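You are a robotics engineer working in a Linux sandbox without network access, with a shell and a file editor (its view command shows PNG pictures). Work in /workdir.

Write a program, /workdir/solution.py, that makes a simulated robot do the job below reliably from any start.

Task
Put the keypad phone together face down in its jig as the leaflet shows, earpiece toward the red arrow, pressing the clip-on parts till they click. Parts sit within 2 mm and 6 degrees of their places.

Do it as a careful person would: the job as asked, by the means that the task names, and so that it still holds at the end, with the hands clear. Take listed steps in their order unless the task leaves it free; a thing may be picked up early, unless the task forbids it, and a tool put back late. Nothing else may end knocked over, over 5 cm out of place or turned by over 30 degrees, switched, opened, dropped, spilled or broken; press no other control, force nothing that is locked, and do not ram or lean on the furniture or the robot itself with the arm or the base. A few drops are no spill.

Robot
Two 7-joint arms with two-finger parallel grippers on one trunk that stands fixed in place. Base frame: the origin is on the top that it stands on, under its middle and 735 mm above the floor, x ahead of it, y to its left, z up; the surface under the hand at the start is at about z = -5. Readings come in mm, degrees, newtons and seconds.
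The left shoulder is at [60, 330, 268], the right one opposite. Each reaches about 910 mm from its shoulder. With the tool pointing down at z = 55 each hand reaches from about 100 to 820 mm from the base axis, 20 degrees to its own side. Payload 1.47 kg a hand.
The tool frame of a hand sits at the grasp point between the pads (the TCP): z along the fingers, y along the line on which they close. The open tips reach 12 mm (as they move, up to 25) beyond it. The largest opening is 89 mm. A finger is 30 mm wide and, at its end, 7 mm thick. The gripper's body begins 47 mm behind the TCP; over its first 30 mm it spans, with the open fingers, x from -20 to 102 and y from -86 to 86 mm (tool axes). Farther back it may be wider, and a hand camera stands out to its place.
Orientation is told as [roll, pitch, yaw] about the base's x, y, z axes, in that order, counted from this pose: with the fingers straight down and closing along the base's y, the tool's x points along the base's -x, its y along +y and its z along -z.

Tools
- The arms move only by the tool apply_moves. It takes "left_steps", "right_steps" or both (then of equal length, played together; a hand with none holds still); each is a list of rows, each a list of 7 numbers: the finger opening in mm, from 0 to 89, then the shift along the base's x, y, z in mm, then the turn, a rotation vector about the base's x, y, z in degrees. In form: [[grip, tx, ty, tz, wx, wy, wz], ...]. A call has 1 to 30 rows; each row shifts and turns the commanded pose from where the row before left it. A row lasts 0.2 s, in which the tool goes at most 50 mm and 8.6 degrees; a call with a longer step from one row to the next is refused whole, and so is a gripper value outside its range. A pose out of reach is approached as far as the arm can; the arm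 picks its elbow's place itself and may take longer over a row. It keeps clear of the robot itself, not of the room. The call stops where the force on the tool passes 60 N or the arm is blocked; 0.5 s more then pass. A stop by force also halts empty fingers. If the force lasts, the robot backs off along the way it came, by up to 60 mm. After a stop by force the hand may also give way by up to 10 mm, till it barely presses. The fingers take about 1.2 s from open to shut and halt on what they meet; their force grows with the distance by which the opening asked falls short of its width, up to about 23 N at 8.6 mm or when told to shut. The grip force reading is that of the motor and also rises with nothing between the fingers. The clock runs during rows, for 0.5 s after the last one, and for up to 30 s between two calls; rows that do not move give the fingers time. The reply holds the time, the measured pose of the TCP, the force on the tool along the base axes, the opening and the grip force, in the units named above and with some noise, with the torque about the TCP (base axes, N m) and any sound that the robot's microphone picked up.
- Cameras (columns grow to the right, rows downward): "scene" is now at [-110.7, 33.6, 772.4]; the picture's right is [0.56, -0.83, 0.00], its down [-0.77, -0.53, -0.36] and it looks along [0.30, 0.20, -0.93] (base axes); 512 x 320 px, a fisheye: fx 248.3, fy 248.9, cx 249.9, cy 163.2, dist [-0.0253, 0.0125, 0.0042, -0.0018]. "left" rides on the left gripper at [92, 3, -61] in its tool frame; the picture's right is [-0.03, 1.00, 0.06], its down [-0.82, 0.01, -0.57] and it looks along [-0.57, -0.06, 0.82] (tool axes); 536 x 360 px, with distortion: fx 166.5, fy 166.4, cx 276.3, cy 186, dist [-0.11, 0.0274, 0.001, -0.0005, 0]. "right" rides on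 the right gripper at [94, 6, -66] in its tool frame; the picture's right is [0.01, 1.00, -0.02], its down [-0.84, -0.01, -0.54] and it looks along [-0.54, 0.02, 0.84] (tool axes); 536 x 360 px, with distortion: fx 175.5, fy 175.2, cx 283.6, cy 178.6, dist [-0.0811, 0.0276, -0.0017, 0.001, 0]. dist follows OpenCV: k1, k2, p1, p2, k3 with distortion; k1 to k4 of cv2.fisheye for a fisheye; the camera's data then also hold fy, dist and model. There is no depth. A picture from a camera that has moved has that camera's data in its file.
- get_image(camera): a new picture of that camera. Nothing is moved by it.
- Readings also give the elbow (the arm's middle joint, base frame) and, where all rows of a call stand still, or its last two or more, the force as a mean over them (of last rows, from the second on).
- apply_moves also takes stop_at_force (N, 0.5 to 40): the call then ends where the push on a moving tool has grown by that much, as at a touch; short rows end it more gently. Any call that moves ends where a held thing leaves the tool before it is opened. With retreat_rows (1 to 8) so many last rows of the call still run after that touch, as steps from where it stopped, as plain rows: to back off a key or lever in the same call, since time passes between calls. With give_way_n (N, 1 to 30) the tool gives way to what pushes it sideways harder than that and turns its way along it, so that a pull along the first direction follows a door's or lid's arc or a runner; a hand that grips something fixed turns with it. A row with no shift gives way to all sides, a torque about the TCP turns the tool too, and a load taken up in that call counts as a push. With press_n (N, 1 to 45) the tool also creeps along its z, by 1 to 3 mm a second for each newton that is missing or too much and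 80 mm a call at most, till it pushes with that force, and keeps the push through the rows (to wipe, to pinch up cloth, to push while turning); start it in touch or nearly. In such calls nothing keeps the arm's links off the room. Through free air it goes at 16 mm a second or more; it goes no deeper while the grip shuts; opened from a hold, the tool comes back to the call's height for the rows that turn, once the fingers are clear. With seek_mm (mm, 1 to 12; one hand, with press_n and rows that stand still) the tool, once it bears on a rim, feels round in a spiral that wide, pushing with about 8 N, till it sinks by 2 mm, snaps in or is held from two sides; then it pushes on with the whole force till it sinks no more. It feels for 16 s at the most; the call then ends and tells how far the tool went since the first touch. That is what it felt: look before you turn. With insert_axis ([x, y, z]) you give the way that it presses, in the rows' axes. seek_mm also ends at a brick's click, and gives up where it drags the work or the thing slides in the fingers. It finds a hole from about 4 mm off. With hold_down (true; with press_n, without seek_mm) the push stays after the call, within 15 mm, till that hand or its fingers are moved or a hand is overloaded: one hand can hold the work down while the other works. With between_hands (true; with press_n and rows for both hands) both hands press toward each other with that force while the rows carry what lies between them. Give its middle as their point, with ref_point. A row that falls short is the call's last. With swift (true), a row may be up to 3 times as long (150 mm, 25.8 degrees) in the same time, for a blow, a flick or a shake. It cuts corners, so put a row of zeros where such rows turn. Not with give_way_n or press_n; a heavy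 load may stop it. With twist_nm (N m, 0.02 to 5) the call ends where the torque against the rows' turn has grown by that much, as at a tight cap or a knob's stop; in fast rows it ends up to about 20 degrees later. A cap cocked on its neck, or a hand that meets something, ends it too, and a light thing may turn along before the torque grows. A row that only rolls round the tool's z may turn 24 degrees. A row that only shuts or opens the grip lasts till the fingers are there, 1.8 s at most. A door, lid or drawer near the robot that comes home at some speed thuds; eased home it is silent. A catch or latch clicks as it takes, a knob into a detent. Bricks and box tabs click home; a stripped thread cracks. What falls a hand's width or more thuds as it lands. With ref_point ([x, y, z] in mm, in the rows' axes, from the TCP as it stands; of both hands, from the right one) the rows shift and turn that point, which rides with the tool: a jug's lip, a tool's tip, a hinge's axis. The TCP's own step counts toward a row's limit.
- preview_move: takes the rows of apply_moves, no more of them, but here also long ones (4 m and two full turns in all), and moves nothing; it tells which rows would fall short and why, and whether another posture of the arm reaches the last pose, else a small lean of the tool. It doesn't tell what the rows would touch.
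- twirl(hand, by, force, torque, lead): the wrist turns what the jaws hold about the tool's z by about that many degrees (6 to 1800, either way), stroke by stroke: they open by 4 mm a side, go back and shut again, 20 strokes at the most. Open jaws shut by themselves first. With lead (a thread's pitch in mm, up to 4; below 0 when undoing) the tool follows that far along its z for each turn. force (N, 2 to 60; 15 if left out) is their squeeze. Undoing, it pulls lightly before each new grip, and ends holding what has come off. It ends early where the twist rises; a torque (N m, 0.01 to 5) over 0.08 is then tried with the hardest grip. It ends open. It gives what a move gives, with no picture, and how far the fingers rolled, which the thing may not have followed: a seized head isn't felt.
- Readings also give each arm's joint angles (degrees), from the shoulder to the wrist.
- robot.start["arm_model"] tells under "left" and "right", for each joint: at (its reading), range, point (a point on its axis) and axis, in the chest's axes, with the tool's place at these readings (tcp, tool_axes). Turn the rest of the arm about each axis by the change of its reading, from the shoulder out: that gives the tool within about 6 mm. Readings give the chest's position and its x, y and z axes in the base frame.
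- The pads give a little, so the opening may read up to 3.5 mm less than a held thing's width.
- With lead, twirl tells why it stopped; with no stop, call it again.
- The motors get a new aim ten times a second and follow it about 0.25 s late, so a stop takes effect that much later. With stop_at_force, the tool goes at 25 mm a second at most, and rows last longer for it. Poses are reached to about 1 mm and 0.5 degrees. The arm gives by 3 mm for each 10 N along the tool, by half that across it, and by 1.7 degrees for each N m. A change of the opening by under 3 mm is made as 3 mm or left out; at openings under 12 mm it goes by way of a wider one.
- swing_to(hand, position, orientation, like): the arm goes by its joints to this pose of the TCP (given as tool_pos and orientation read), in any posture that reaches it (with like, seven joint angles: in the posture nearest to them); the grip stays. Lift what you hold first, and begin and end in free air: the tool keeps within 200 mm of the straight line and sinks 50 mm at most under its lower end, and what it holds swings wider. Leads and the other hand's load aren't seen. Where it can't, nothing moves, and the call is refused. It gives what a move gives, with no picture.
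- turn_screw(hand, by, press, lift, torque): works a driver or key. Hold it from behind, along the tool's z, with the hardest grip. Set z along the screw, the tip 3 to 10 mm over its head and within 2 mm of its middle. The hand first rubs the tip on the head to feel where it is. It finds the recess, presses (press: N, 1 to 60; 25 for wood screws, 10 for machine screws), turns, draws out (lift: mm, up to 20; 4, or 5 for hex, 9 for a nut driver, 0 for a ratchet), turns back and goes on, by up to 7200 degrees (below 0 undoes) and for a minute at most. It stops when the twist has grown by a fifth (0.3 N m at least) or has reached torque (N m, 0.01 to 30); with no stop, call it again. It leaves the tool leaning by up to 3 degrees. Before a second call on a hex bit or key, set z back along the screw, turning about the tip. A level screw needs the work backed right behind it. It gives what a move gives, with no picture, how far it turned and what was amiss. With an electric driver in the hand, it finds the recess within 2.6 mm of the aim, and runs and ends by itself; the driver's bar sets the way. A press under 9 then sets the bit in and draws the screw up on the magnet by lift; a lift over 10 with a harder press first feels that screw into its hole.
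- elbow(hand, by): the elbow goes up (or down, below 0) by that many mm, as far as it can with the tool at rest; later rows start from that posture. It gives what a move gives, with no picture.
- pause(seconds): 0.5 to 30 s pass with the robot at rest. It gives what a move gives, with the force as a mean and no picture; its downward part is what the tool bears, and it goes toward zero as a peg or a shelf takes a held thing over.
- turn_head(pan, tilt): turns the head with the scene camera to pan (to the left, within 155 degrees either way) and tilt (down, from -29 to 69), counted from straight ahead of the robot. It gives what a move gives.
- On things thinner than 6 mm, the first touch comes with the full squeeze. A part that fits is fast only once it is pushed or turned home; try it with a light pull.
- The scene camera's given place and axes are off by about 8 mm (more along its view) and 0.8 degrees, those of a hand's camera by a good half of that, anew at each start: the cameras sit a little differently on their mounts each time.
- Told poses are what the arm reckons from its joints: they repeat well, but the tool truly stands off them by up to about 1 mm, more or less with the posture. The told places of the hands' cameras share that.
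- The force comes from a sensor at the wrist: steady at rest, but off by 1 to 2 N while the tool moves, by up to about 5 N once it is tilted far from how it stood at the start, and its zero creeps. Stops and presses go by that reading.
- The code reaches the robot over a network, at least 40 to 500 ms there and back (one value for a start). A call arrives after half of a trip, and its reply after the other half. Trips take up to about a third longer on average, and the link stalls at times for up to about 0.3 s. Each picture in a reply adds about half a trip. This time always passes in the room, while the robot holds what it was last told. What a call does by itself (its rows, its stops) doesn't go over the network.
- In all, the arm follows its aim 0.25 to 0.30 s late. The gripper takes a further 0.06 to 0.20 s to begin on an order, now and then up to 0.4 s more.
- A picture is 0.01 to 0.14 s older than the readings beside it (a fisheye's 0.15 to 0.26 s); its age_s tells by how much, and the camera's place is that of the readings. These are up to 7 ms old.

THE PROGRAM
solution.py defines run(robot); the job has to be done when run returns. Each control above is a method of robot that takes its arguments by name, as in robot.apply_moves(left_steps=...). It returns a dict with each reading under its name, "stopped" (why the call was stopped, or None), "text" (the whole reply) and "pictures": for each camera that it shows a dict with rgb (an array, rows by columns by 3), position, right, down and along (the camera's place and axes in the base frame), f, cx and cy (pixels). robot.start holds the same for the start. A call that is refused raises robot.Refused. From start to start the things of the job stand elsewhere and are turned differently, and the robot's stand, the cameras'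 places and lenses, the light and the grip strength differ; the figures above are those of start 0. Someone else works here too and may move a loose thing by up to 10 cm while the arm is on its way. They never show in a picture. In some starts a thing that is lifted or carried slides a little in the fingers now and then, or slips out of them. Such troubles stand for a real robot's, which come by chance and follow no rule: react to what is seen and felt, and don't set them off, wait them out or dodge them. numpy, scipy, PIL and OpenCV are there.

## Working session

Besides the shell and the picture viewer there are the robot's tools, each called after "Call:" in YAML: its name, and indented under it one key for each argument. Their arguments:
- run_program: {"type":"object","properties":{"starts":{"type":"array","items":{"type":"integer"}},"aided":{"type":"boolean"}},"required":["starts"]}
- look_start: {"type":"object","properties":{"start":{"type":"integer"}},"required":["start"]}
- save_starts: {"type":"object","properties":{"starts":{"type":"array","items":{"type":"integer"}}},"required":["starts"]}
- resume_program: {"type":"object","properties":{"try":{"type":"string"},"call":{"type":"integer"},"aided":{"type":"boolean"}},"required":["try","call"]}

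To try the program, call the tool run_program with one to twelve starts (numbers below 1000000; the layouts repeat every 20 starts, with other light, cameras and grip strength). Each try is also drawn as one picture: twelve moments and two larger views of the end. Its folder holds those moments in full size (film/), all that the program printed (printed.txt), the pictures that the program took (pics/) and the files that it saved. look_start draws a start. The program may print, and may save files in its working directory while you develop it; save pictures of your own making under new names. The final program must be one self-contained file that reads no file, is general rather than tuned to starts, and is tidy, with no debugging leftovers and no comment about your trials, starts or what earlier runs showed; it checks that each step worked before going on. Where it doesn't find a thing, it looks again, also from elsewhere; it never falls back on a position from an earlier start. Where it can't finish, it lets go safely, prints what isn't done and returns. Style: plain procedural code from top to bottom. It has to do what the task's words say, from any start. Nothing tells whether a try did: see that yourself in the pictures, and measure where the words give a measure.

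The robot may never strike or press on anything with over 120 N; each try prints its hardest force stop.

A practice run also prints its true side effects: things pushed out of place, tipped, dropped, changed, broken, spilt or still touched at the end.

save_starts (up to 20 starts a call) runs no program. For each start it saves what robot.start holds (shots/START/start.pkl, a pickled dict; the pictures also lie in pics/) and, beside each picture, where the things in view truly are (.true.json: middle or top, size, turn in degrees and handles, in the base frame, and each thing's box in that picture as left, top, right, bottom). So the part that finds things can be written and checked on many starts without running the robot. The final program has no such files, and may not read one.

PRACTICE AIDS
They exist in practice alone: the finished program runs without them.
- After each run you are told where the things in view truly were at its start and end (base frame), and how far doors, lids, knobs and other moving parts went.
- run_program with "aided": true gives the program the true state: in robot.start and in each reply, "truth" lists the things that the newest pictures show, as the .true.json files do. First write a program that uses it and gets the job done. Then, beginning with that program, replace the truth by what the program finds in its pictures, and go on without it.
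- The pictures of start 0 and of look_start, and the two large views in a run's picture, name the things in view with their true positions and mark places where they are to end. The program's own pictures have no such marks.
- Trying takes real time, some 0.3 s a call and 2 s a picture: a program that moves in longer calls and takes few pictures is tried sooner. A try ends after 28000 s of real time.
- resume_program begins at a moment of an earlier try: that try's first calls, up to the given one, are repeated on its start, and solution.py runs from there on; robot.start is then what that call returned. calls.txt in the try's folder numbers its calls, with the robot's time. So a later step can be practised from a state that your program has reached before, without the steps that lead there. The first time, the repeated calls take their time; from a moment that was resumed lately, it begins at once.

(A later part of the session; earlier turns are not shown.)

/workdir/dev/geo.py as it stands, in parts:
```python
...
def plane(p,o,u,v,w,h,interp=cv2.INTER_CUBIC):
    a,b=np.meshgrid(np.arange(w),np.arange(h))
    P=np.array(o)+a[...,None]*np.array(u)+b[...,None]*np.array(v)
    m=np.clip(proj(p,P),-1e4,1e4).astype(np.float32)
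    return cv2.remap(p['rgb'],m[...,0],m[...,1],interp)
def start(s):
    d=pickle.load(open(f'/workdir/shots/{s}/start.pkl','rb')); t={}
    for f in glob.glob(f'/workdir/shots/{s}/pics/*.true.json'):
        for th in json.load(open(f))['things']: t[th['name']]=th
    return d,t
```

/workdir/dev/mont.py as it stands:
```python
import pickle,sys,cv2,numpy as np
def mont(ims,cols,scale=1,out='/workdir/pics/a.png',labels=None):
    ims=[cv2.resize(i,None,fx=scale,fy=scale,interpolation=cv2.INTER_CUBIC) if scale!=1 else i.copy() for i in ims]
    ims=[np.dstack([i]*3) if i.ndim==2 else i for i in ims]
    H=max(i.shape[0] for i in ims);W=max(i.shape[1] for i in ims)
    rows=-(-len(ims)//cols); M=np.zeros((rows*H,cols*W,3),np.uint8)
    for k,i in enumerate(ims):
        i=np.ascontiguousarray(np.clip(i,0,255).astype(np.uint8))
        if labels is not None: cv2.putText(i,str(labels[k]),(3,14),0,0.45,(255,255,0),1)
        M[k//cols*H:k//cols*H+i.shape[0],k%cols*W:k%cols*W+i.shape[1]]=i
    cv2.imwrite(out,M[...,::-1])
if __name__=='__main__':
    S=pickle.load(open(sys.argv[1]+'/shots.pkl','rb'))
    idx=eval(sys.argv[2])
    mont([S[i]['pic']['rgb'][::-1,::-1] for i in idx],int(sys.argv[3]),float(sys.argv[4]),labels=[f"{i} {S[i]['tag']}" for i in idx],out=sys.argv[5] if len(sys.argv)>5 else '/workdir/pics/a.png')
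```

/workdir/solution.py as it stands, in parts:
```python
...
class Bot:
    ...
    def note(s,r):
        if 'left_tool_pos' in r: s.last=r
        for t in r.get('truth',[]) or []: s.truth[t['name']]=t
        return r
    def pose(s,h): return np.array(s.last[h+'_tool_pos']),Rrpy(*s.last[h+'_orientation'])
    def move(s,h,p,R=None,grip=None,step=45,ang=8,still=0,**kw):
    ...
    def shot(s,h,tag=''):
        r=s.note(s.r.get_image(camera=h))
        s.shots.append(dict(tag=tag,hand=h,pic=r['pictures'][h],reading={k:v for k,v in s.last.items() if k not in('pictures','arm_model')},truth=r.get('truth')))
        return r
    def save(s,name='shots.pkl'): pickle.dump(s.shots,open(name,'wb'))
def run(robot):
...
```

```bash
cd /workdir; cut -c1-900 runs/006_start14/printed.txt | head -32
```

```text
right [([380, -150, 150], 0.0), ([380, -150, 150], 0), ([241.0, -263.0, 100], 0), ([241.0, -263.0, 30], 0)] 
 {'stopped': None, 'every row is in reach': '', 'pictures': {}} 0.36
right [([380, -150, 150], -45.0), ([380, -150, 150], -90), ([241.0, -263.0, 100], -90), ([241.0, -263.0, 30], -90)] 
 {'stopped': None, 'every row is in reach': '', 'pictures': {}} 0.44
right [([380, -150, 150], -90.0), ([380, -150, 150], -180), ([241.0, -263.0, 100], -180), ([241.0, -263.0, 30], -180)] 
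 {'stopped': None, 'every row is in reach': '', 'pictures': {}} 0.66
right [([380, -150, 150], -135.0), ([380, -150, 150], -270), ([241.0, -263.0, 100], -270), ([241.0, -263.0, 30], -270)] 
 {'stopped': None, 'every row is in reach': '', 'pictures': {}} 0.81
right [([380, -150, 150], 22.5), ([380, -150, 150], 45), ([241.0, -263.0, 100], 45), ([241.0, -263.0, 30], 45)] 
 {'stopped': None, 'every row is in reach': '', 'pictures': {}} 0.18
right [([380, -150, 150], 45.0), ([380, -150, 150], 90), ([241.0, -263.0, 100], 90), ([241.0, -263.0, 30], 90)] 
 {'stopped': None, 'right hand would fall short': 'row 2, 3, 4 (row 2: joint 2, 7 at its end (1 is at the shoulder); short by 1.0 mm and 5.0 degrees; another posture of the arm reaches the last pose)', 'pictures': {}} 0.36
left [([380, 200, 150], 0.0), ([380, 200, 150], 0), ([198.0, 300.0, 100], 0), ([198.0, 300.0, 30], 0)] 
 {'stopped': None, 'left hand would fall short': "row 3, 4 (row 3: the arm would meet the robot's body; short by 36.0 mm and 0.0 degrees; no clear posture reaches the last pose from here; it does with the tool turned by [0.0, 30.0, 0.0] degrees about the base axes)", 'pictures': {}} 0.3
left [([380, 200, 150], 45.0), ([380, 200, 150], 90), ([198.0, 300.0, 100], 90), ([198.0, 300.0, 30], 90)] 
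 {'stopped': None, 'left hand would fall short': "row 3, 4 (row 3: the arm would meet the robot's body; short by 12.0 mm and 0.0 degrees; no clear posture reaches the last pose from here; it does with the tool turned by [-21.0, 21.0, 0.0] degrees about the base axes)", 'pictures': {}} 0.32
left [([380, 200, 150], 90.0), ([380, 200, 150], 180), ([198.0, 300.0, 100], 180), ([198.0, 300.0, 30], 180)] 
 {'stopped': None, 'left hand would fall short': 'row 4 (row 4: joint 2, 4 at its end (1 is at the shoulder); short by 68.0 mm and 0.0 degrees; another posture of the arm reaches the last pose)', 'pictures': {}} 0.48
left [([380, 200, 150], 135.0), ([380, 200, 150], 270), ([198.0, 300.0, 100], 270), ([198.0, 300.0, 30], 270)] 
 {'stopped': None, 'left hand would fall short': "row 3, 4 (row 3: the arm would meet the robot's body; short by 12.0 mm and 0.0 degrees; no clear posture reaches the last pose from here; it does with the tool turned by [0.0, 30.0, 0.0] degrees about the base axes)", 'pictures': {}} 0.88
left [([380, 200, 150], -22.5), ([380, 200, 150], -45), ([198.0, 300.0, 100], -45), ([198.0, 300.0, 30], -45)] 
 {'stopped': None, 'left hand would fall short': "row 3, 4 (row 3: the arm would meet the robot's body; short by 8.0 mm and 0.0 degrees; no clear posture reaches the last pose from here; it does with the tool turned by [-11.0, 11.0, 0.0] degrees about the base axes)", 'pictures': {}} 0.37
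left [([380, 200, 150], -45.0), ([380, 200, 150], -90), ([198.0, 300.0, 100], -90), ([198.0, 300.0, 30], -90)] 
 {'stopped': None, 'left hand would fall short': 'row 2, 3, 4 (row 2: joint 2, 7 at its end (1 is at the shoulder); short by 1.0 mm and 11.0 degrees; no clear posture reaches the last pose from here; it does with the tool turned by [0.0, 30.0, 0.0] degrees about the base axes)', 'pictures': {}} 0.29
None [384.0, -76.3, 291.3] [0.2, 0.0, 0.0] [41.0, -13.1, -2.6, 120.3, -0.5, 72.6, -141.4] [49.9, -342.0, 565.0] 0.0
None [383.9, -76.4, 291.3] [0.2, 0.0, -0.1] [40.9, -13.1, -2.6, 120.3, -0.5, 72.6, -141.4] [49.9, -342.0, 565.0] 5.1
ght_force: [0.2, 0.0, 0.0]
right_torque: [-0.01, 0.02, 0.0]
right_grip_width: 88.7
right_finger_force: 0.0
right_joint angles: [40.9, -13.1, -2.6, 120.3, -0.5, 72.6, -141.4]
right_elbow: [49.9, -342.0, 565.0]
```

```bash
cd /workdir; cat > dev/base.py <<'E'
import numpy as np, pickle, time, os
from scipy.spatial.transform import Rotation as Rot
R0=np.diag([-1.,1,-1])
def Rrpy(r,p,y): return Rot.from_euler('xyz',[r,p,y],degrees=True).as_matrix()@R0
SH={'left':np.array([60,330.]),'right':np.array([60,-330.])}
class Bot:
    def __init__(s,robot):
        s.r=robot; s.last=robot.start; s.grip={h:89 for h in SH}; s.shots=[]; s.truth={}; s.note(robot.start)
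        s.p={h:np.array(robot.start[h+'_tool_pos']) for h in SH}; s.yaw={h:robot.start[h+'_orientation'][2] for h in SH}; s.log=[]
    def note(s,r):
        if 'left_tool_pos' in r: s.last=r
        for t in r.get('truth',[]) or []: s.truth[t['name']]=t
        return r
    def move(s,h,p,yaw=None,grip=None,step=45,ang=8,still=0,**kw):
        if yaw is None: yaw=s.yaw[h]
        if grip is not None: s.grip[h]=grip
        d=np.array(p,float)-s.p[h]; w=np.array([0,0,yaw-s.yaw[h]])
        n=int(max(1,np.ceil(np.linalg.norm(d)/step),np.ceil(np.linalg.norm(w)/ang)))
        rows=[[s.grip[h],*(d/n),*(w/n)]]*n+[[s.grip[h],0,0,0,0,0,0]]*still
        s.p[h]=np.array(p,float); s.yaw[h]=yaw
        for i in range(0,len(rows),30):
            r=s.note(s.r.apply_moves(**{h+'_steps':[[float(v) for v in x] for x in rows[i:i+30]]},**kw))
            s.log.append((h,s.p[h].copy(),yaw,{k:v for k,v in r.items() if k not in('pictures','truth')}))
            if r['stopped'] or 'out of reach' in r['text']:
                if not kw: print('!!',r['text'][r['text'].find('left_elbow'):])
                s.p[h]=np.array(r[h+'_tool_pos']); y=r[h+'_orientation'][2]; s.yaw[h]=y+360*round((yaw-y)/360)
                break
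        return r
    def shot(s,h,tag=''):
        r=s.note(s.r.get_image(camera=h))
        s.shots.append(dict(tag=tag,hand=h,pic=r['pictures'][h],reading={k:v for k,v in s.last.items() if k not in('pictures','arm_model')},truth=r.get('truth')))
        return r
    def save(s,name='shots.pkl'): pickle.dump(s.shots,open(name,'wb')); pickle.dump(s.log,open('log.pkl','wb'))
    def show(s,h,t=''):
        r=s.last; print(t,r['stopped'],(np.array(r[h+'_tool_pos'])-s.p[h]).round(1),r[h+'_tool_pos'],r[h+'_orientation'],'F',r[h+'_force'],'g',r[h+'_grip_width'],r[h+'_finger_force'],r[h+'_joint angles'],r[h+'_elbow'],r['time_s'])
E
cat > dev/e3.py <<'E'
def run(robot):
    b=Bot(robot); h='right'; T=dict(b.truth)
    b.move('left',[400,480,300],20)
    J=np.array(T['phone jig']['centre']); a=T['phone jig']['yaw']+90; zb=T['phone jig']['foot_top_z'][0]
    ex=np.array([np.cos(np.radians(a)),np.sin(np.radians(a))])
    b.move(h,[J[0],J[1],200],-90); b.show(h)
    for i in range(3): b.note(robot.pause(seconds=0.5)); b.show(h,'pause')
    for d in ([.3,0,0],[.3,0,0],[.3,0,0],[-.3,0,0],[-.3,0,0],[-.3,0,0],[0,.3,0],[0,.3,0],[0,-.3,0],[0,-.3,0],[0,0,-.3],[0,0,-.3],[0,0,.3],[0,0,.3],[0,0,-10],[0,0,-10],[0,0,10]):
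        b.move(h,b.p[h]+d); b.show(h,d)
    b.shot(h,'top'); T.update(b.truth)
    order=['red call key','green call key','round menu key','display','keypad','earpiece','front shell','phone jig','green circuit board','camera','ringer speaker','small battery','rear frame','orange back cover']
    for k,yaw in enumerate((-90,-180,-270,0)):
        yaw+=a
        b.move(h,[J[0],J[1],zb+90]); b.move(h,b.p[h],yaw)
        u=np.array([np.cos(np.radians(yaw)),np.sin(np.radians(yaw))])
        for n in order[::1 if k%2==0 else -1]:
            c=np.array(T[n]['centre'][:2]); big=max(T[n]['size'])>100
            if big: V=[(c-40*ex+u*45,zb+50),(c+u*45,zb+50),(c+40*ex+u*45,zb+50),(c+u*5,zb+90)]
            elif max(T[n]['size'])>35: V=[(c+u*50,zb+45),(c+u*5,zb+45)]
            else: V=[(c+u*62,zb+45),(c+u*5,zb+45)]
            for p,z in V:
                d=np.linalg.norm(p-SH[h])
                if d>700 or d<225 or (p-J[:2])@ex>135 or (k==3 and p[1]<-210): continue
                b.move(h,[*p,z],still=1); b.show(h,n)
                if b.last['right_elbow'][1]<-410: b.note(robot.elbow(hand=h,by=60)); b.show(h,'elbow')
                b.shot(h,n)
    b.save()
E
cat dev/base.py dev/e3.py > solution.py
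```

```text
(no output)
```

Call:
run_program:
  starts: [52]
  aided: true

```text
start 52: the program ran to its end; ended at 317 s after 287 calls; force stops 0; side effects: none; picture: runs/007_start52/film.png
truly, at the start (base frame, mm): front shell middle [346.0, 91.0, 19.0], turned 95.0 degrees; display middle [295.0, 196.0, 17.0], turned -102.0 degrees; keypad middle [370.0, 189.0, 17.0], turned -91.0 degrees; round menu key middle [303.0, 267.0, 17.0], turned -96.0 degrees; green call key middle [357.0, 261.0, 17.0], turned -96.0 degrees; red call key middle [412.0, 256.0, 17.0], turned -96.0 degrees; earpiece middle [434.0, 180.0, 16.0], turned -112.0 degrees; green circuit board middle [301.0, -123.0, 15.0], turned 69.0 degrees; camera middle [425.0, -128.0, 16.0], turned -117.0 degrees; ringer speaker middle [430.0, -202.0, 16.0], turned 57.0 degrees; rear frame middle [304.0, -214.0, 19.0], turned 68.0 degrees; small battery middle [423.0, -284.0, 16.0], turned 169.0 degrees; orange back cover middle [286.0, -297.0, 17.0], turned 80.0 degrees; keypad phone leaflet middle [627.0, -73.0, 128.0], turned -96.0 degrees; phone jig middle [354.0, -15.0, 14.0], turned -96.0 degrees; keypad phone parts board middle [359.0, -15.0, 8.0], turned -96.0 degrees
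truly, at the end (base frame, mm): front shell middle [346.0, 91.0, 19.0], turned 95.0 degrees; display middle [295.0, 196.0, 17.0], turned -102.0 degrees; keypad middle [370.0, 189.0, 17.0], turned -91.0 degrees; round menu key middle [303.0, 267.0, 17.0], turned -96.0 degrees; green call key middle [357.0, 261.0, 17.0], turned -96.0 degrees; red call key middle [412.0, 256.0, 17.0], turned -96.0 degrees; earpiece middle [434.0, 180.0, 16.0], turned -112.0 degrees; green circuit board middle [301.0, -123.0, 15.0], turned 69.0 degrees; camera middle [425.0, -128.0, 16.0], turned -117.0 degrees; ringer speaker middle [430.0, -202.0, 16.0], turned 57.0 degrees; rear frame middle [304.0, -214.0, 19.0], turned 68.0 degrees; small battery middle [423.0, -284.0, 16.0], turned 169.0 degrees; orange back cover middle [286.0, -297.0, 17.0], turned 80.0 degrees; phone jig middle [354.0, -15.0, 14.0], turned -96.0 degrees; keypad phone parts board middle [359.0, -15.0, 8.0], turned -96.0 degrees; label feeder middle [305.0, 741.0, 34.0], turned -98.0 degrees
] 288.1
front shell None [-0.5 -0.5  0.8] [390.3, 85.8, 55.8] [0.0, 0.0, -6.1] F [-0.1, 0.1, -0.2] g 88.9 0.1 [27.7, 27.7, 25.4, 113.4, -17.2, 42.4, -110.5] [207.1, -226.9, 505.0] 289.9
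front shell None [-0.8 -0.   0.6] [429.7, 82.1, 55.6] [0.0, 0.0, -6.1] F [-0.1, -0.1, -0.1] g 88.9 0.2 [26.0, 31.3, 24.4, 107.6, -17.8, 44.8, -113.9] [223.9, -226.0, 493.9] 291.6
front shell None [-1.6  0.2  0.9] [349.4, 90.7, 95.9] [0.0, -0.1, -6.1] F [-0.3, 0.5, -0.1] g 88.9 0.0 [27.5, 20.1, 29.5, 117.5, -13.8, 45.7, -108.7] [175.1, -241.2, 528.0] 293.6
earpiece None [-1.  -0.3  0.6] [494.7, 173.2, 50.6] [0.0, -0.1, -6.1] F [-0.1, 0.0, 0.0] g 88.9 0.0 [35.5, 52.1, 21.0, 71.9, -19.3, 59.3, -115.0] [262.2, -162.9, 408.9] 296.2
earpiece None [-0.9  0.6  1.2] [438.1, 180.1, 51.2] [0.0, -0.1, -6.1] F [0.0, -0.1, 0.0] g 88.9 0.1 [36.9, 45.9, 22.3, 83.4, -19.6, 54.5, -109.4] [242.9, -167.1, 437.0] 298.2
keypad None [-1.4  0.5  0.7] [418.3, 184.3, 50.7] [0.0, -0.1, -6.0] F [-0.1, 0.0, -0.1] g 88.9 0.1 [37.8, 44.4, 22.7, 86.2, -19.8, 53.3, -107.4] [236.9, -167.0, 442.8] 300.0
keypad None [-1.7  0.1  0.7] [373.3, 188.6, 50.7] [0.0, -0.1, -6.0] F [0.1, -0.1, -0.1] g 88.9 0.0 [39.6, 40.8, 23.8, 92.8, -20.0, 50.6, -103.0] [222.1, -169.2, 458.0] 301.9
display None [-1.2  0.1  0.7] [343.5, 190.9, 50.7] [0.0, -0.1, -6.1] F [-0.2, 0.1, -0.1] g 88.9 0.0 [40.9, 38.6, 24.5, 96.7, -20.2, 49.0, -99.9] [212.0, -169.0, 467.0] 303.8
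display None [-1.3  0.5  1.5] [298.7, 196.0, 51.5] [0.0, -0.1, -6.0] F [-0.2, 0.4, -0.4] g 88.9 0.0 [43.4, 36.1, 25.6, 101.1, -20.4, 47.3, -95.3] [197.9, -168.9, 477.0] 305.6
round menu key None [-0.8  0.6  0.1] [363.9, 261.1, 50.1] [0.0, 0.0, -6.1] F [-0.3, -0.1, -0.3] g 88.9 0.1 [47.7, 52.6, 23.3, 71.9, -21.3, 59.7, -100.4] [221.0, -122.0, 407.9] 307.8
round menu key None [-0.6  0.6  0.9] [307.4, 267.1, 50.9] [0.0, -0.1, -6.1] F [-0.2, -0.2, -0.4] g 88.9 0.0 [50.4, 48.7, 24.2, 79.1, -21.7, 56.7, -94.7] [204.2, -122.0, 424.9] 309.8
green call key None [-0.7  0.2  0.5] [418.0, 254.7, 50.5] [0.0, 0.0, -6.1] F [-0.3, -0.3, -0.1] g 88.9 0.1 [45.6, 57.7, 22.8, 62.2, -21.5, 63.9, -105.8] [236.9, -119.9, 383.0] 312.2
green call key None [-0.5  0.1  1.3] [361.5, 260.6, 51.3] [0.0, -0.1, -6.1] F [-0.1, -0.3, -0.3] g 88.9 0.0 [48.6, 51.9, 22.0, 72.6, -20.2, 59.2, -100.7] [217.9, -122.0, 411.0] 314.2
red call key None [-0.5  0.   0.5] [416.5, 255.5, 50.5] [0.0, 0.0, -6.1] F [-0.1, -0.1, -0.1] g 88.9 0.1 [46.6, 57.5, 21.4, 62.1, -20.1, 63.7, -106.3] [233.8, -117.9, 384.1] 316.2
```

```bash
cd /workdir; cut -c1-130 runs/007_start52/printed.txt | head -24; grep -c . runs/007_start52/printed.txt; grep -n -E '!!|elbow' runs/007_start52/printed.txt | cut -c1-200; cat > /tmp/a.py <<'E'
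import sys;sys.path.insert(0,'/workdir/dev')
from geo import *; from mont import mont
S=pickle.load(open('/workdir/runs/007_start52/shots.pkl','rb'))
print([(i,s['tag'][:7]) for i,s in enumerate(S)])
idx=[i for i,s in enumerate(S) if s['tag']=='front shell']
idx=[i for k,i in enumerate(idx) if k%4!=1]
mont([S[i]['pic']['rgb'][::-1,::-1] for i in idx],3,1.2,labels=idx)
E
python3 /tmp/a.py
```

```text
 None [-0.6  1.1 -0.4] [353.4, -13.9, 199.6] [0.2, -0.2, -90.1] F [0.1, -0.2, 0.0] g 88.9 0.0 [64.1, -5.7, -16.5, 127.8, -2.2, 57.
pause None [-0.5  0.7 -0.3] [353.5, -14.3, 199.7] [0.1, -0.1, -89.9] F [-0.1, -0.1, 0.2] g 88.9 0.1 [64.1, -5.7, -16.6, 127.9, -2.
pause None [-0.5  0.7 -0.3] [353.5, -14.3, 199.7] [0.1, -0.1, -89.9] F [0.1, -0.2, 0.1] g 88.9 0.0 [64.1, -5.7, -16.6, 127.9, -2.1
pause None [-0.5  0.7 -0.3] [353.5, -14.3, 199.7] [0.1, -0.1, -89.9] F [0.2, -0.2, 0.0] g 88.9 0.1 [64.1, -5.7, -16.6, 127.9, -2.1
[0.3, 0, 0] None [-0.8  0.7 -0.3] [353.5, -14.3, 199.7] [0.1, -0.1, -89.9] F [0.0, -0.2, 0.1] g 88.9 0.1 [64.1, -5.7, -16.6, 127.9
[0.3, 0, 0] None [-0.3 -0.1 -0.5] [354.3, -15.1, 199.5] [0.1, -0.1, -89.9] F [-0.1, -0.2, -0.1] g 88.9 0.1 [64.1, -5.7, -16.6, 127
[0.3, 0, 0] None [-1.   0.1 -0.6] [353.9, -14.9, 199.4] [0.1, -0.1, -89.9] F [0.0, -0.3, -0.1] g 88.9 0.1 [64.1, -5.7, -16.6, 127.
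[-0.3, 0, 0] None [-0.6  0.1 -0.6] [354.0, -14.9, 199.4] [0.1, -0.1, -89.9] F [0.0, -0.2, -0.1] g 88.9 0.2 [64.1, -5.7, -16.6, 127
[-0.3, 0, 0] None [-0.3  0.1 -0.6] [354.0, -14.9, 199.4] [0.1, -0.1, -89.9] F [-0.2, -0.1, -0.1] g 88.9 0.0 [64.1, -5.7, -16.6, 12
[-0.3, 0, 0] None [ 0.   0.1 -0.6] [354.0, -14.9, 199.4] [0.1, -0.1, -89.9] F [-0.2, -0.2, 0.0] g 88.9 0.0 [64.1, -5.7, -16.6, 127
[0, 0.3, 0] None [-0.7  0.6 -0.4] [353.3, -14.1, 199.6] [0.1, -0.1, -89.9] F [-0.1, -0.1, 0.1] g 88.9 0.1 [64.1, -5.8, -16.5, 127.
[0, 0.3, 0] None [-0.7  0.2 -0.4] [353.3, -14.2, 199.6] [0.1, -0.1, -89.9] F [0.1, 0.0, 0.0] g 88.9 0.0 [64.1, -5.7, -16.5, 127.9,
[0, -0.3, 0] None [-0.6  0.5 -0.4] [353.4, -14.2, 199.6] [0.1, -0.1, -89.9] F [0.0, -0.1, 0.0] g 88.9 0.0 [64.1, -5.7, -16.5, 127.
[0, -0.3, 0] None [-0.7  0.8 -0.4] [353.3, -14.2, 199.6] [0.1, -0.1, -89.9] F [-0.1, 0.0, 0.0] g 88.9 0.1 [64.1, -5.7, -16.5, 127.
[0, 0, -0.3] None [-0.7  0.8 -0.1] [353.3, -14.2, 199.6] [0.1, -0.1, -89.9] F [-0.1, -0.1, -0.1] g 88.9 0.2 [64.1, -5.7, -16.5, 12
[0, 0, -0.3] None [-0.7  0.8  0.2] [353.3, -14.2, 199.6] [0.1, -0.1, -89.9] F [-0.2, 0.0, 0.1] g 88.9 0.1 [64.1, -5.7, -16.5, 127.
[0, 0, 0.3] None [-0.7  0.8 -0.1] [353.3, -14.2, 199.6] [0.1, -0.1, -89.9] F [0.1, 0.0, -0.1] g 88.9 0.0 [64.1, -5.7, -16.5, 127.9
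[0, 0, 0.3] None [-0.7  0.8 -0.4] [353.3, -14.2, 199.6] [0.1, -0.1, -89.9] F [0.0, -0.1, 0.0] g 88.9 0.0 [64.1, -5.7, -16.5, 127.9
[0, 0, -10] None [-1.1 -0.2 -0.3] [352.9, -15.2, 189.7] [0.1, -0.1, -89.9] F [0.1, -0.3, 0.1] g 88.9 0.0 [64.0, -5.1, -16.5, 129.0
[0, 0, -10] None [-0.8  0.2 -0.1] [353.2, -14.8, 179.9] [0.1, -0.1, -89.9] F [-0.1, 0.2, 0.1] g 88.9 0.1 [63.8, -4.3, -16.4, 129.9
[0, 0, 10] None [-1.1 -0.3 -0.4] [352.9, -15.3, 189.6] [0.1, -0.1, -89.9] F [-0.1, 0.0, -0.1] g 88.9 0.1 [63.7, -5.2, -16.3, 129.1
red call key None [-0.5 -0.  -1.4] [405.0, 194.3, 48.6] [0.1, -0.2, -96.1] F [-0.1, 0.1, -0.1] g 88.9 0.0 [65.7, 43.1, -11.7, 86.1
red call key None [-1.  -0.4 -0.8] [410.5, 250.6, 49.2] [0.1, -0.2, -96.1] F [-0.1, 0.0, -0.2] g 88.9 0.1 [65.2, 54.2, -10.3, 66.1
green call key None [-0.8  0.2 -0.6] [349.7, 199.5, 49.4] [0.1, 0.1, -96.0] F [0.1, 0.2, 0.0] g 88.9 0.0 [71.8, 38.4, -12.6, 94.2,
149
55:elbow None [-0.1 -0.  -0.6] [303.4, -219.0, 94.4] [0.0, 0.0, -96.0] F [-0.1, 0.0, 0.3] g 88.9 0.1 [25.0, -27.7, -0.6, 167.3, -0.5, 40.4, -59.1] [-21.0, -368.0, 551.9] 101.0
[(0, 'top'), (1, 'red cal'), (2, 'red cal'), (3, 'green c'), (4, 'green c'), (5, 'round m'), (6, 'round m'), (7, 'display'), (8, 'display'), (9, 'keypad'), (10, 'keypad'), (11, 'earpiec'), (12, 'earpiec'), (13, 'front s'), (14, 'front s'), (15, 'front s'), (16, 'front s'), (17, 'phone j'), (18, 'phone j'), (19, 'phone j'), (20, 'phone j'), (21, 'green c'), (22, 'green c'), (23, 'green c'), (24, 'green c'), (25, 'camera'), (26, 'camera'), (27, 'ringer '), (28, 'ringer '), (29, 'small b'), (30, 'small b'), (31, 'rear fr'), (32, 'rear fr'), (33, 'rear fr'), (34, 'orange '), (35, 'orange '), (36, 'rear fr'), (37, 'rear fr'), (38, 'rear fr'), (39, 'small b'), (40, 'small b'), (41, 'ringer '), (42, 'ringer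 '), (43, 'camera'), (44, 'camera'), (45, 'green c'), (46, 'green c'), (47, 'green c'), (48, 'green c'), (49, 'phone j'), (50, 'phone j'), (51, 'phone j'), (52, 'phone j'), (53, 'front s'), (54, 'front s'), (55, 'front s'), (56, 'front s'), (57, 'earpiec'), (58, 'earpiec'), (59, 'keypad'), (60, 'keypad'), (61, 'display'), (62, 'display'), (63, 'round m'), (64, 'round m'), (65, 'green c'), (66, 'green c'), (67, 'red cal'), (68, 'red cal'), (69, 'red cal'), (70, 'green c'), (71, 'round m'), (72, 'display'), (73, 'display'), (74, 'keypad'), (75, 'keypad'), (76, 'earpiec'), (77, 'earpiec'), (78, 'front s'), (79, 'front s'), (80, 'front s'), (81, 'front s'), (82, 'phone j'), (83, 'phone j'), (84, 'phone j'), (85, 'phone j'), (86, 'green c'), (87, 'green c'), (88, 'green c'), (89, 'green c'), (90, 'camera'), (91, 'camera'), (92, 'ringer '), (93, 'ringer '), (94, 'small b'), (95, 'small b'), (96, 'rear fr'), (97, 'rear fr'), (98, 'rear fr'), (99, 'rear fr'), (100, 'orange '), (101, 'orange '), (102, 'orange '), (103, 'ringer '), (104, 'camera'), (105, 'green c'), (106, 'green c'), (107, 'green c'), (108, 'green c'), (109, 'phone j'), (110, 'phone j'), (111, 'phone j'), (112, 'phone j'), (113, 'front s'), (114, 'front s'), (115, 'front s'), (116, 'front s'), (117, 'earpiec'), (118, 'earpiec'), (119, 'keypad'), (120, 'keypad'), (121, 'display'), (122, 'display'), (123, 'round m'), (124, 'round m'), (125, 'green c'), (126, 'green c'), (127, 'red cal')]
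```

View /workdir/pics/a.png

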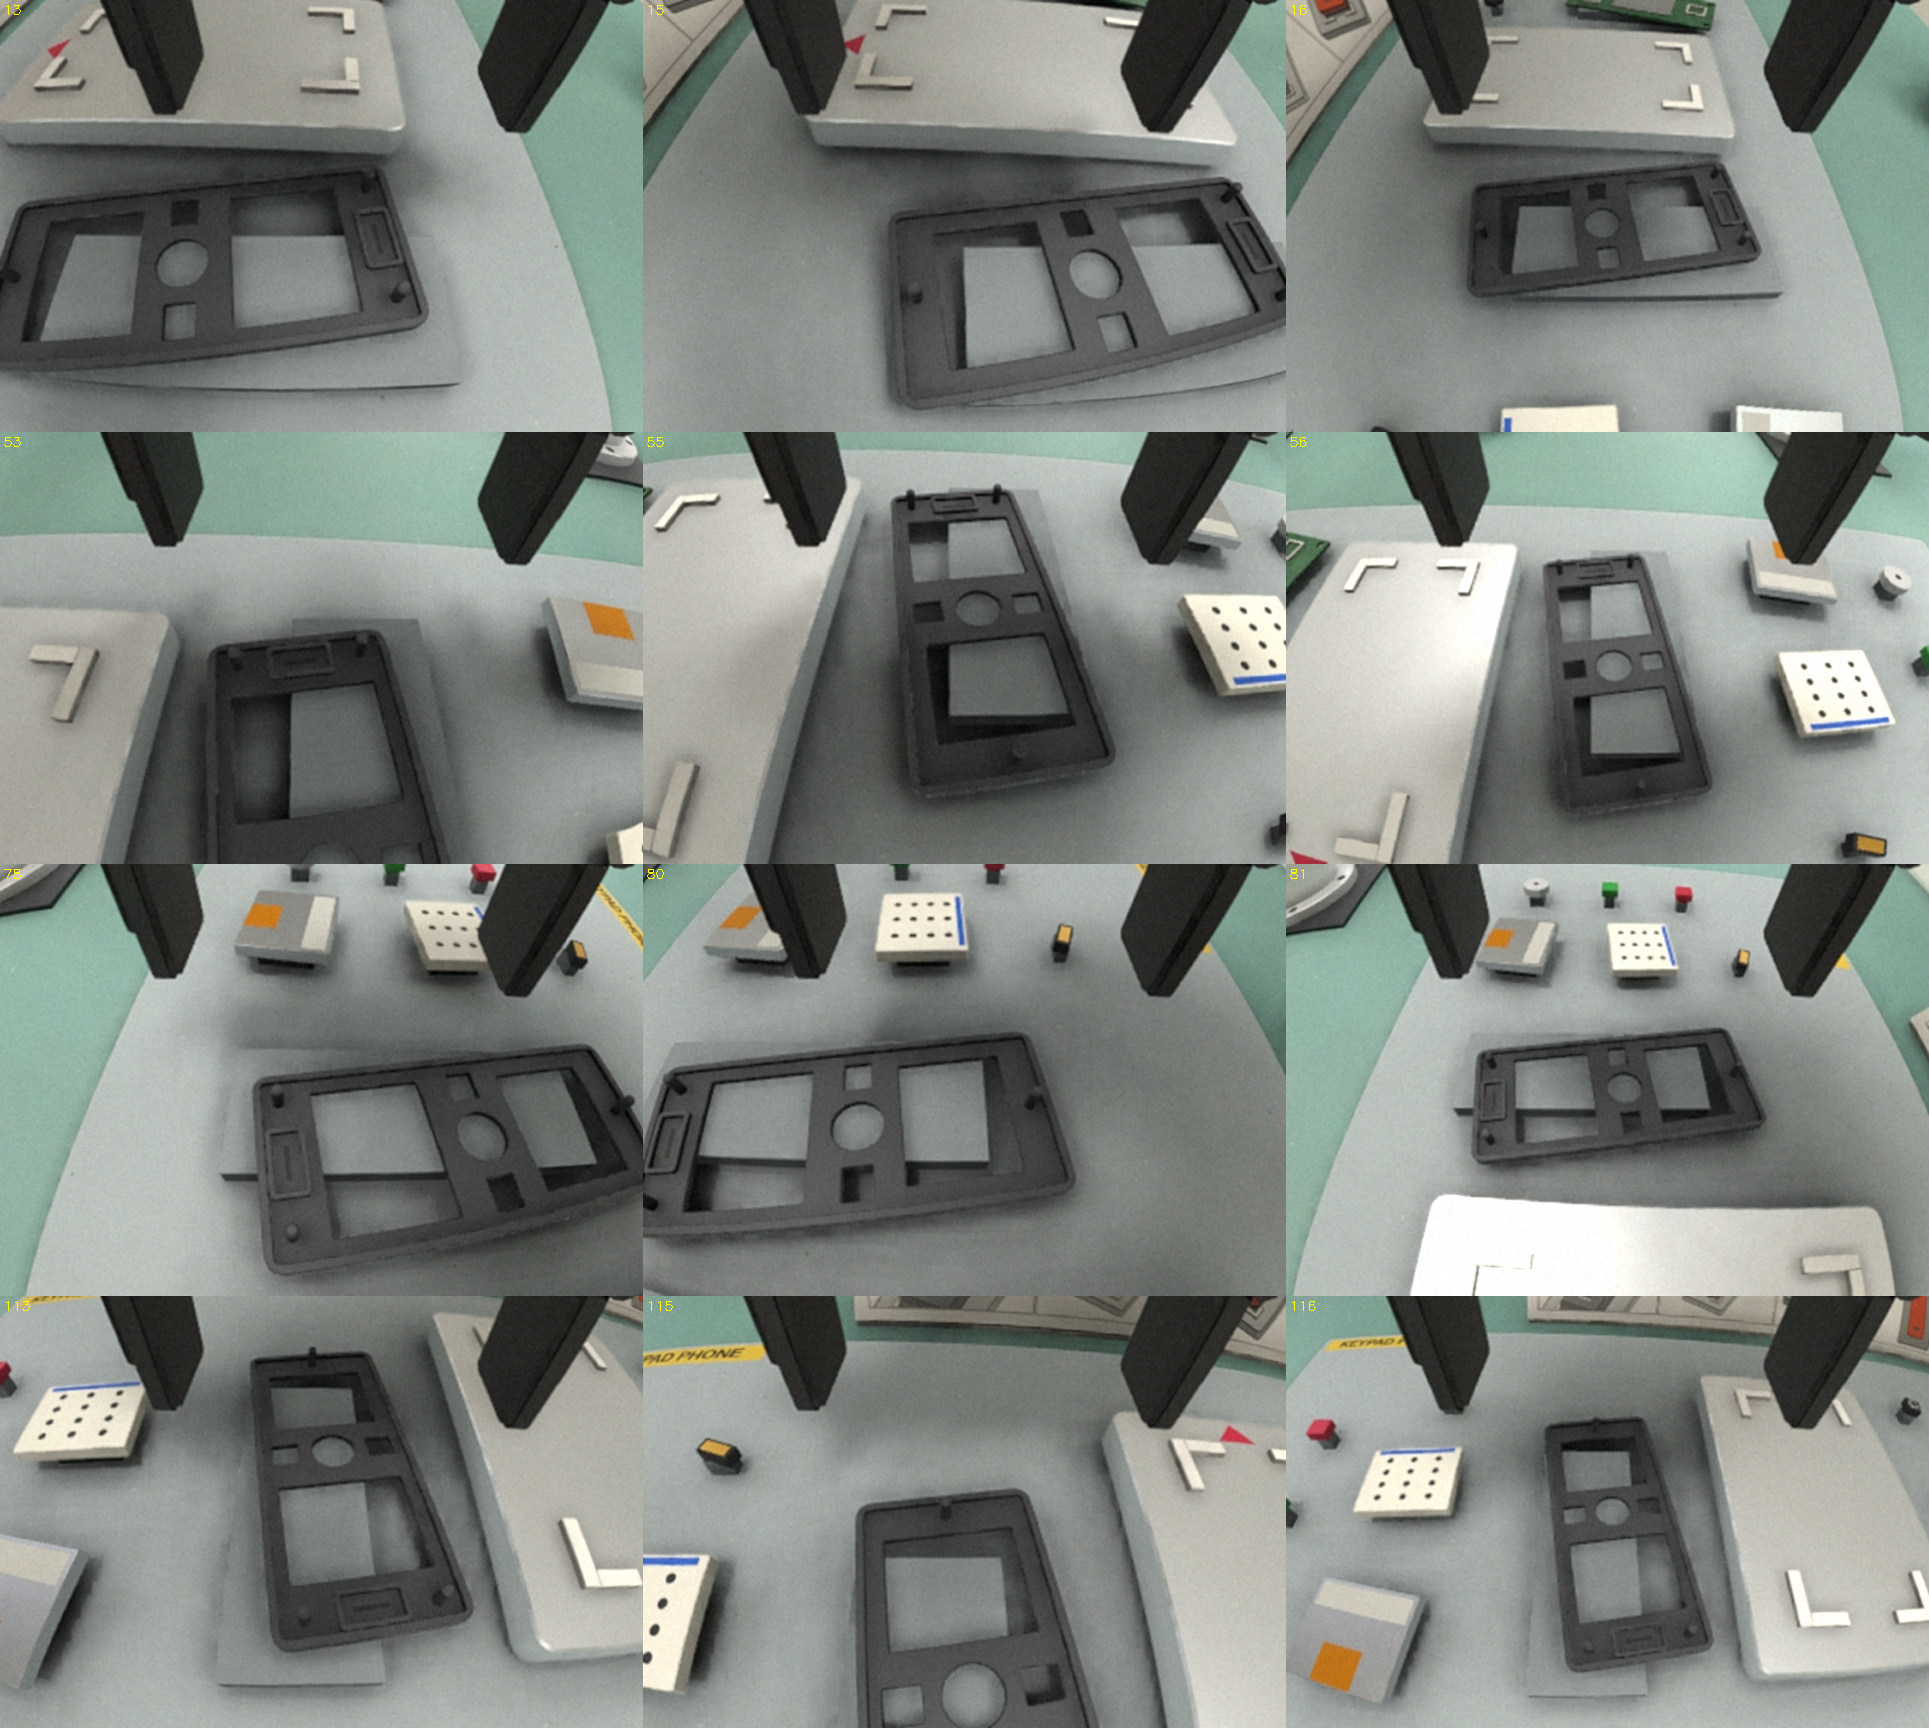

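```bash
cd /workdir; python3 dev/mont.py runs/007_start52 "[22,46,87,106,32,37,97,98,35,101,18,52]" 3 1.2; cat > /tmp/a.py <<'E'
import sys;sys.path.insert(0,'/workdir/dev')
from geo import *; from mont import mont
S=pickle.load(open('/workdir/runs/007_start52/shots.pkl','rb'))
d,T=start(52)
ims=[];lab=[]
for n in ['red call key','round menu key','earpiece','camera','ringer speaker','display','keypad','small battery']:
    k=0
    for i,s in enumerate(S):
        if s['tag']!=n: continue
        p=s['pic']; c=np.array(T[n]['centre']); v=c-p['position']; v/=np.linalg.norm(v)
        r=np.cross(v,[0,0,1]); r/=np.linalg.norm(r); dn=np.cross(v,r)
        L=max(T[n]['size'])*1.3+18; N=240
        ims.append(plane(p,c-r*L/2-dn*L/2,r*L/N,dn*L/N,N,N)); lab.append(i);k+=1
    while k<8: ims.append(np.zeros((240,240,3),np.uint8)); lab.append('');k+=1
mont(ims,8,1,labels=lab,out='/workdir/pics/b.png')
E
python3 /tmp/a.py
```

```text
(no output)
```

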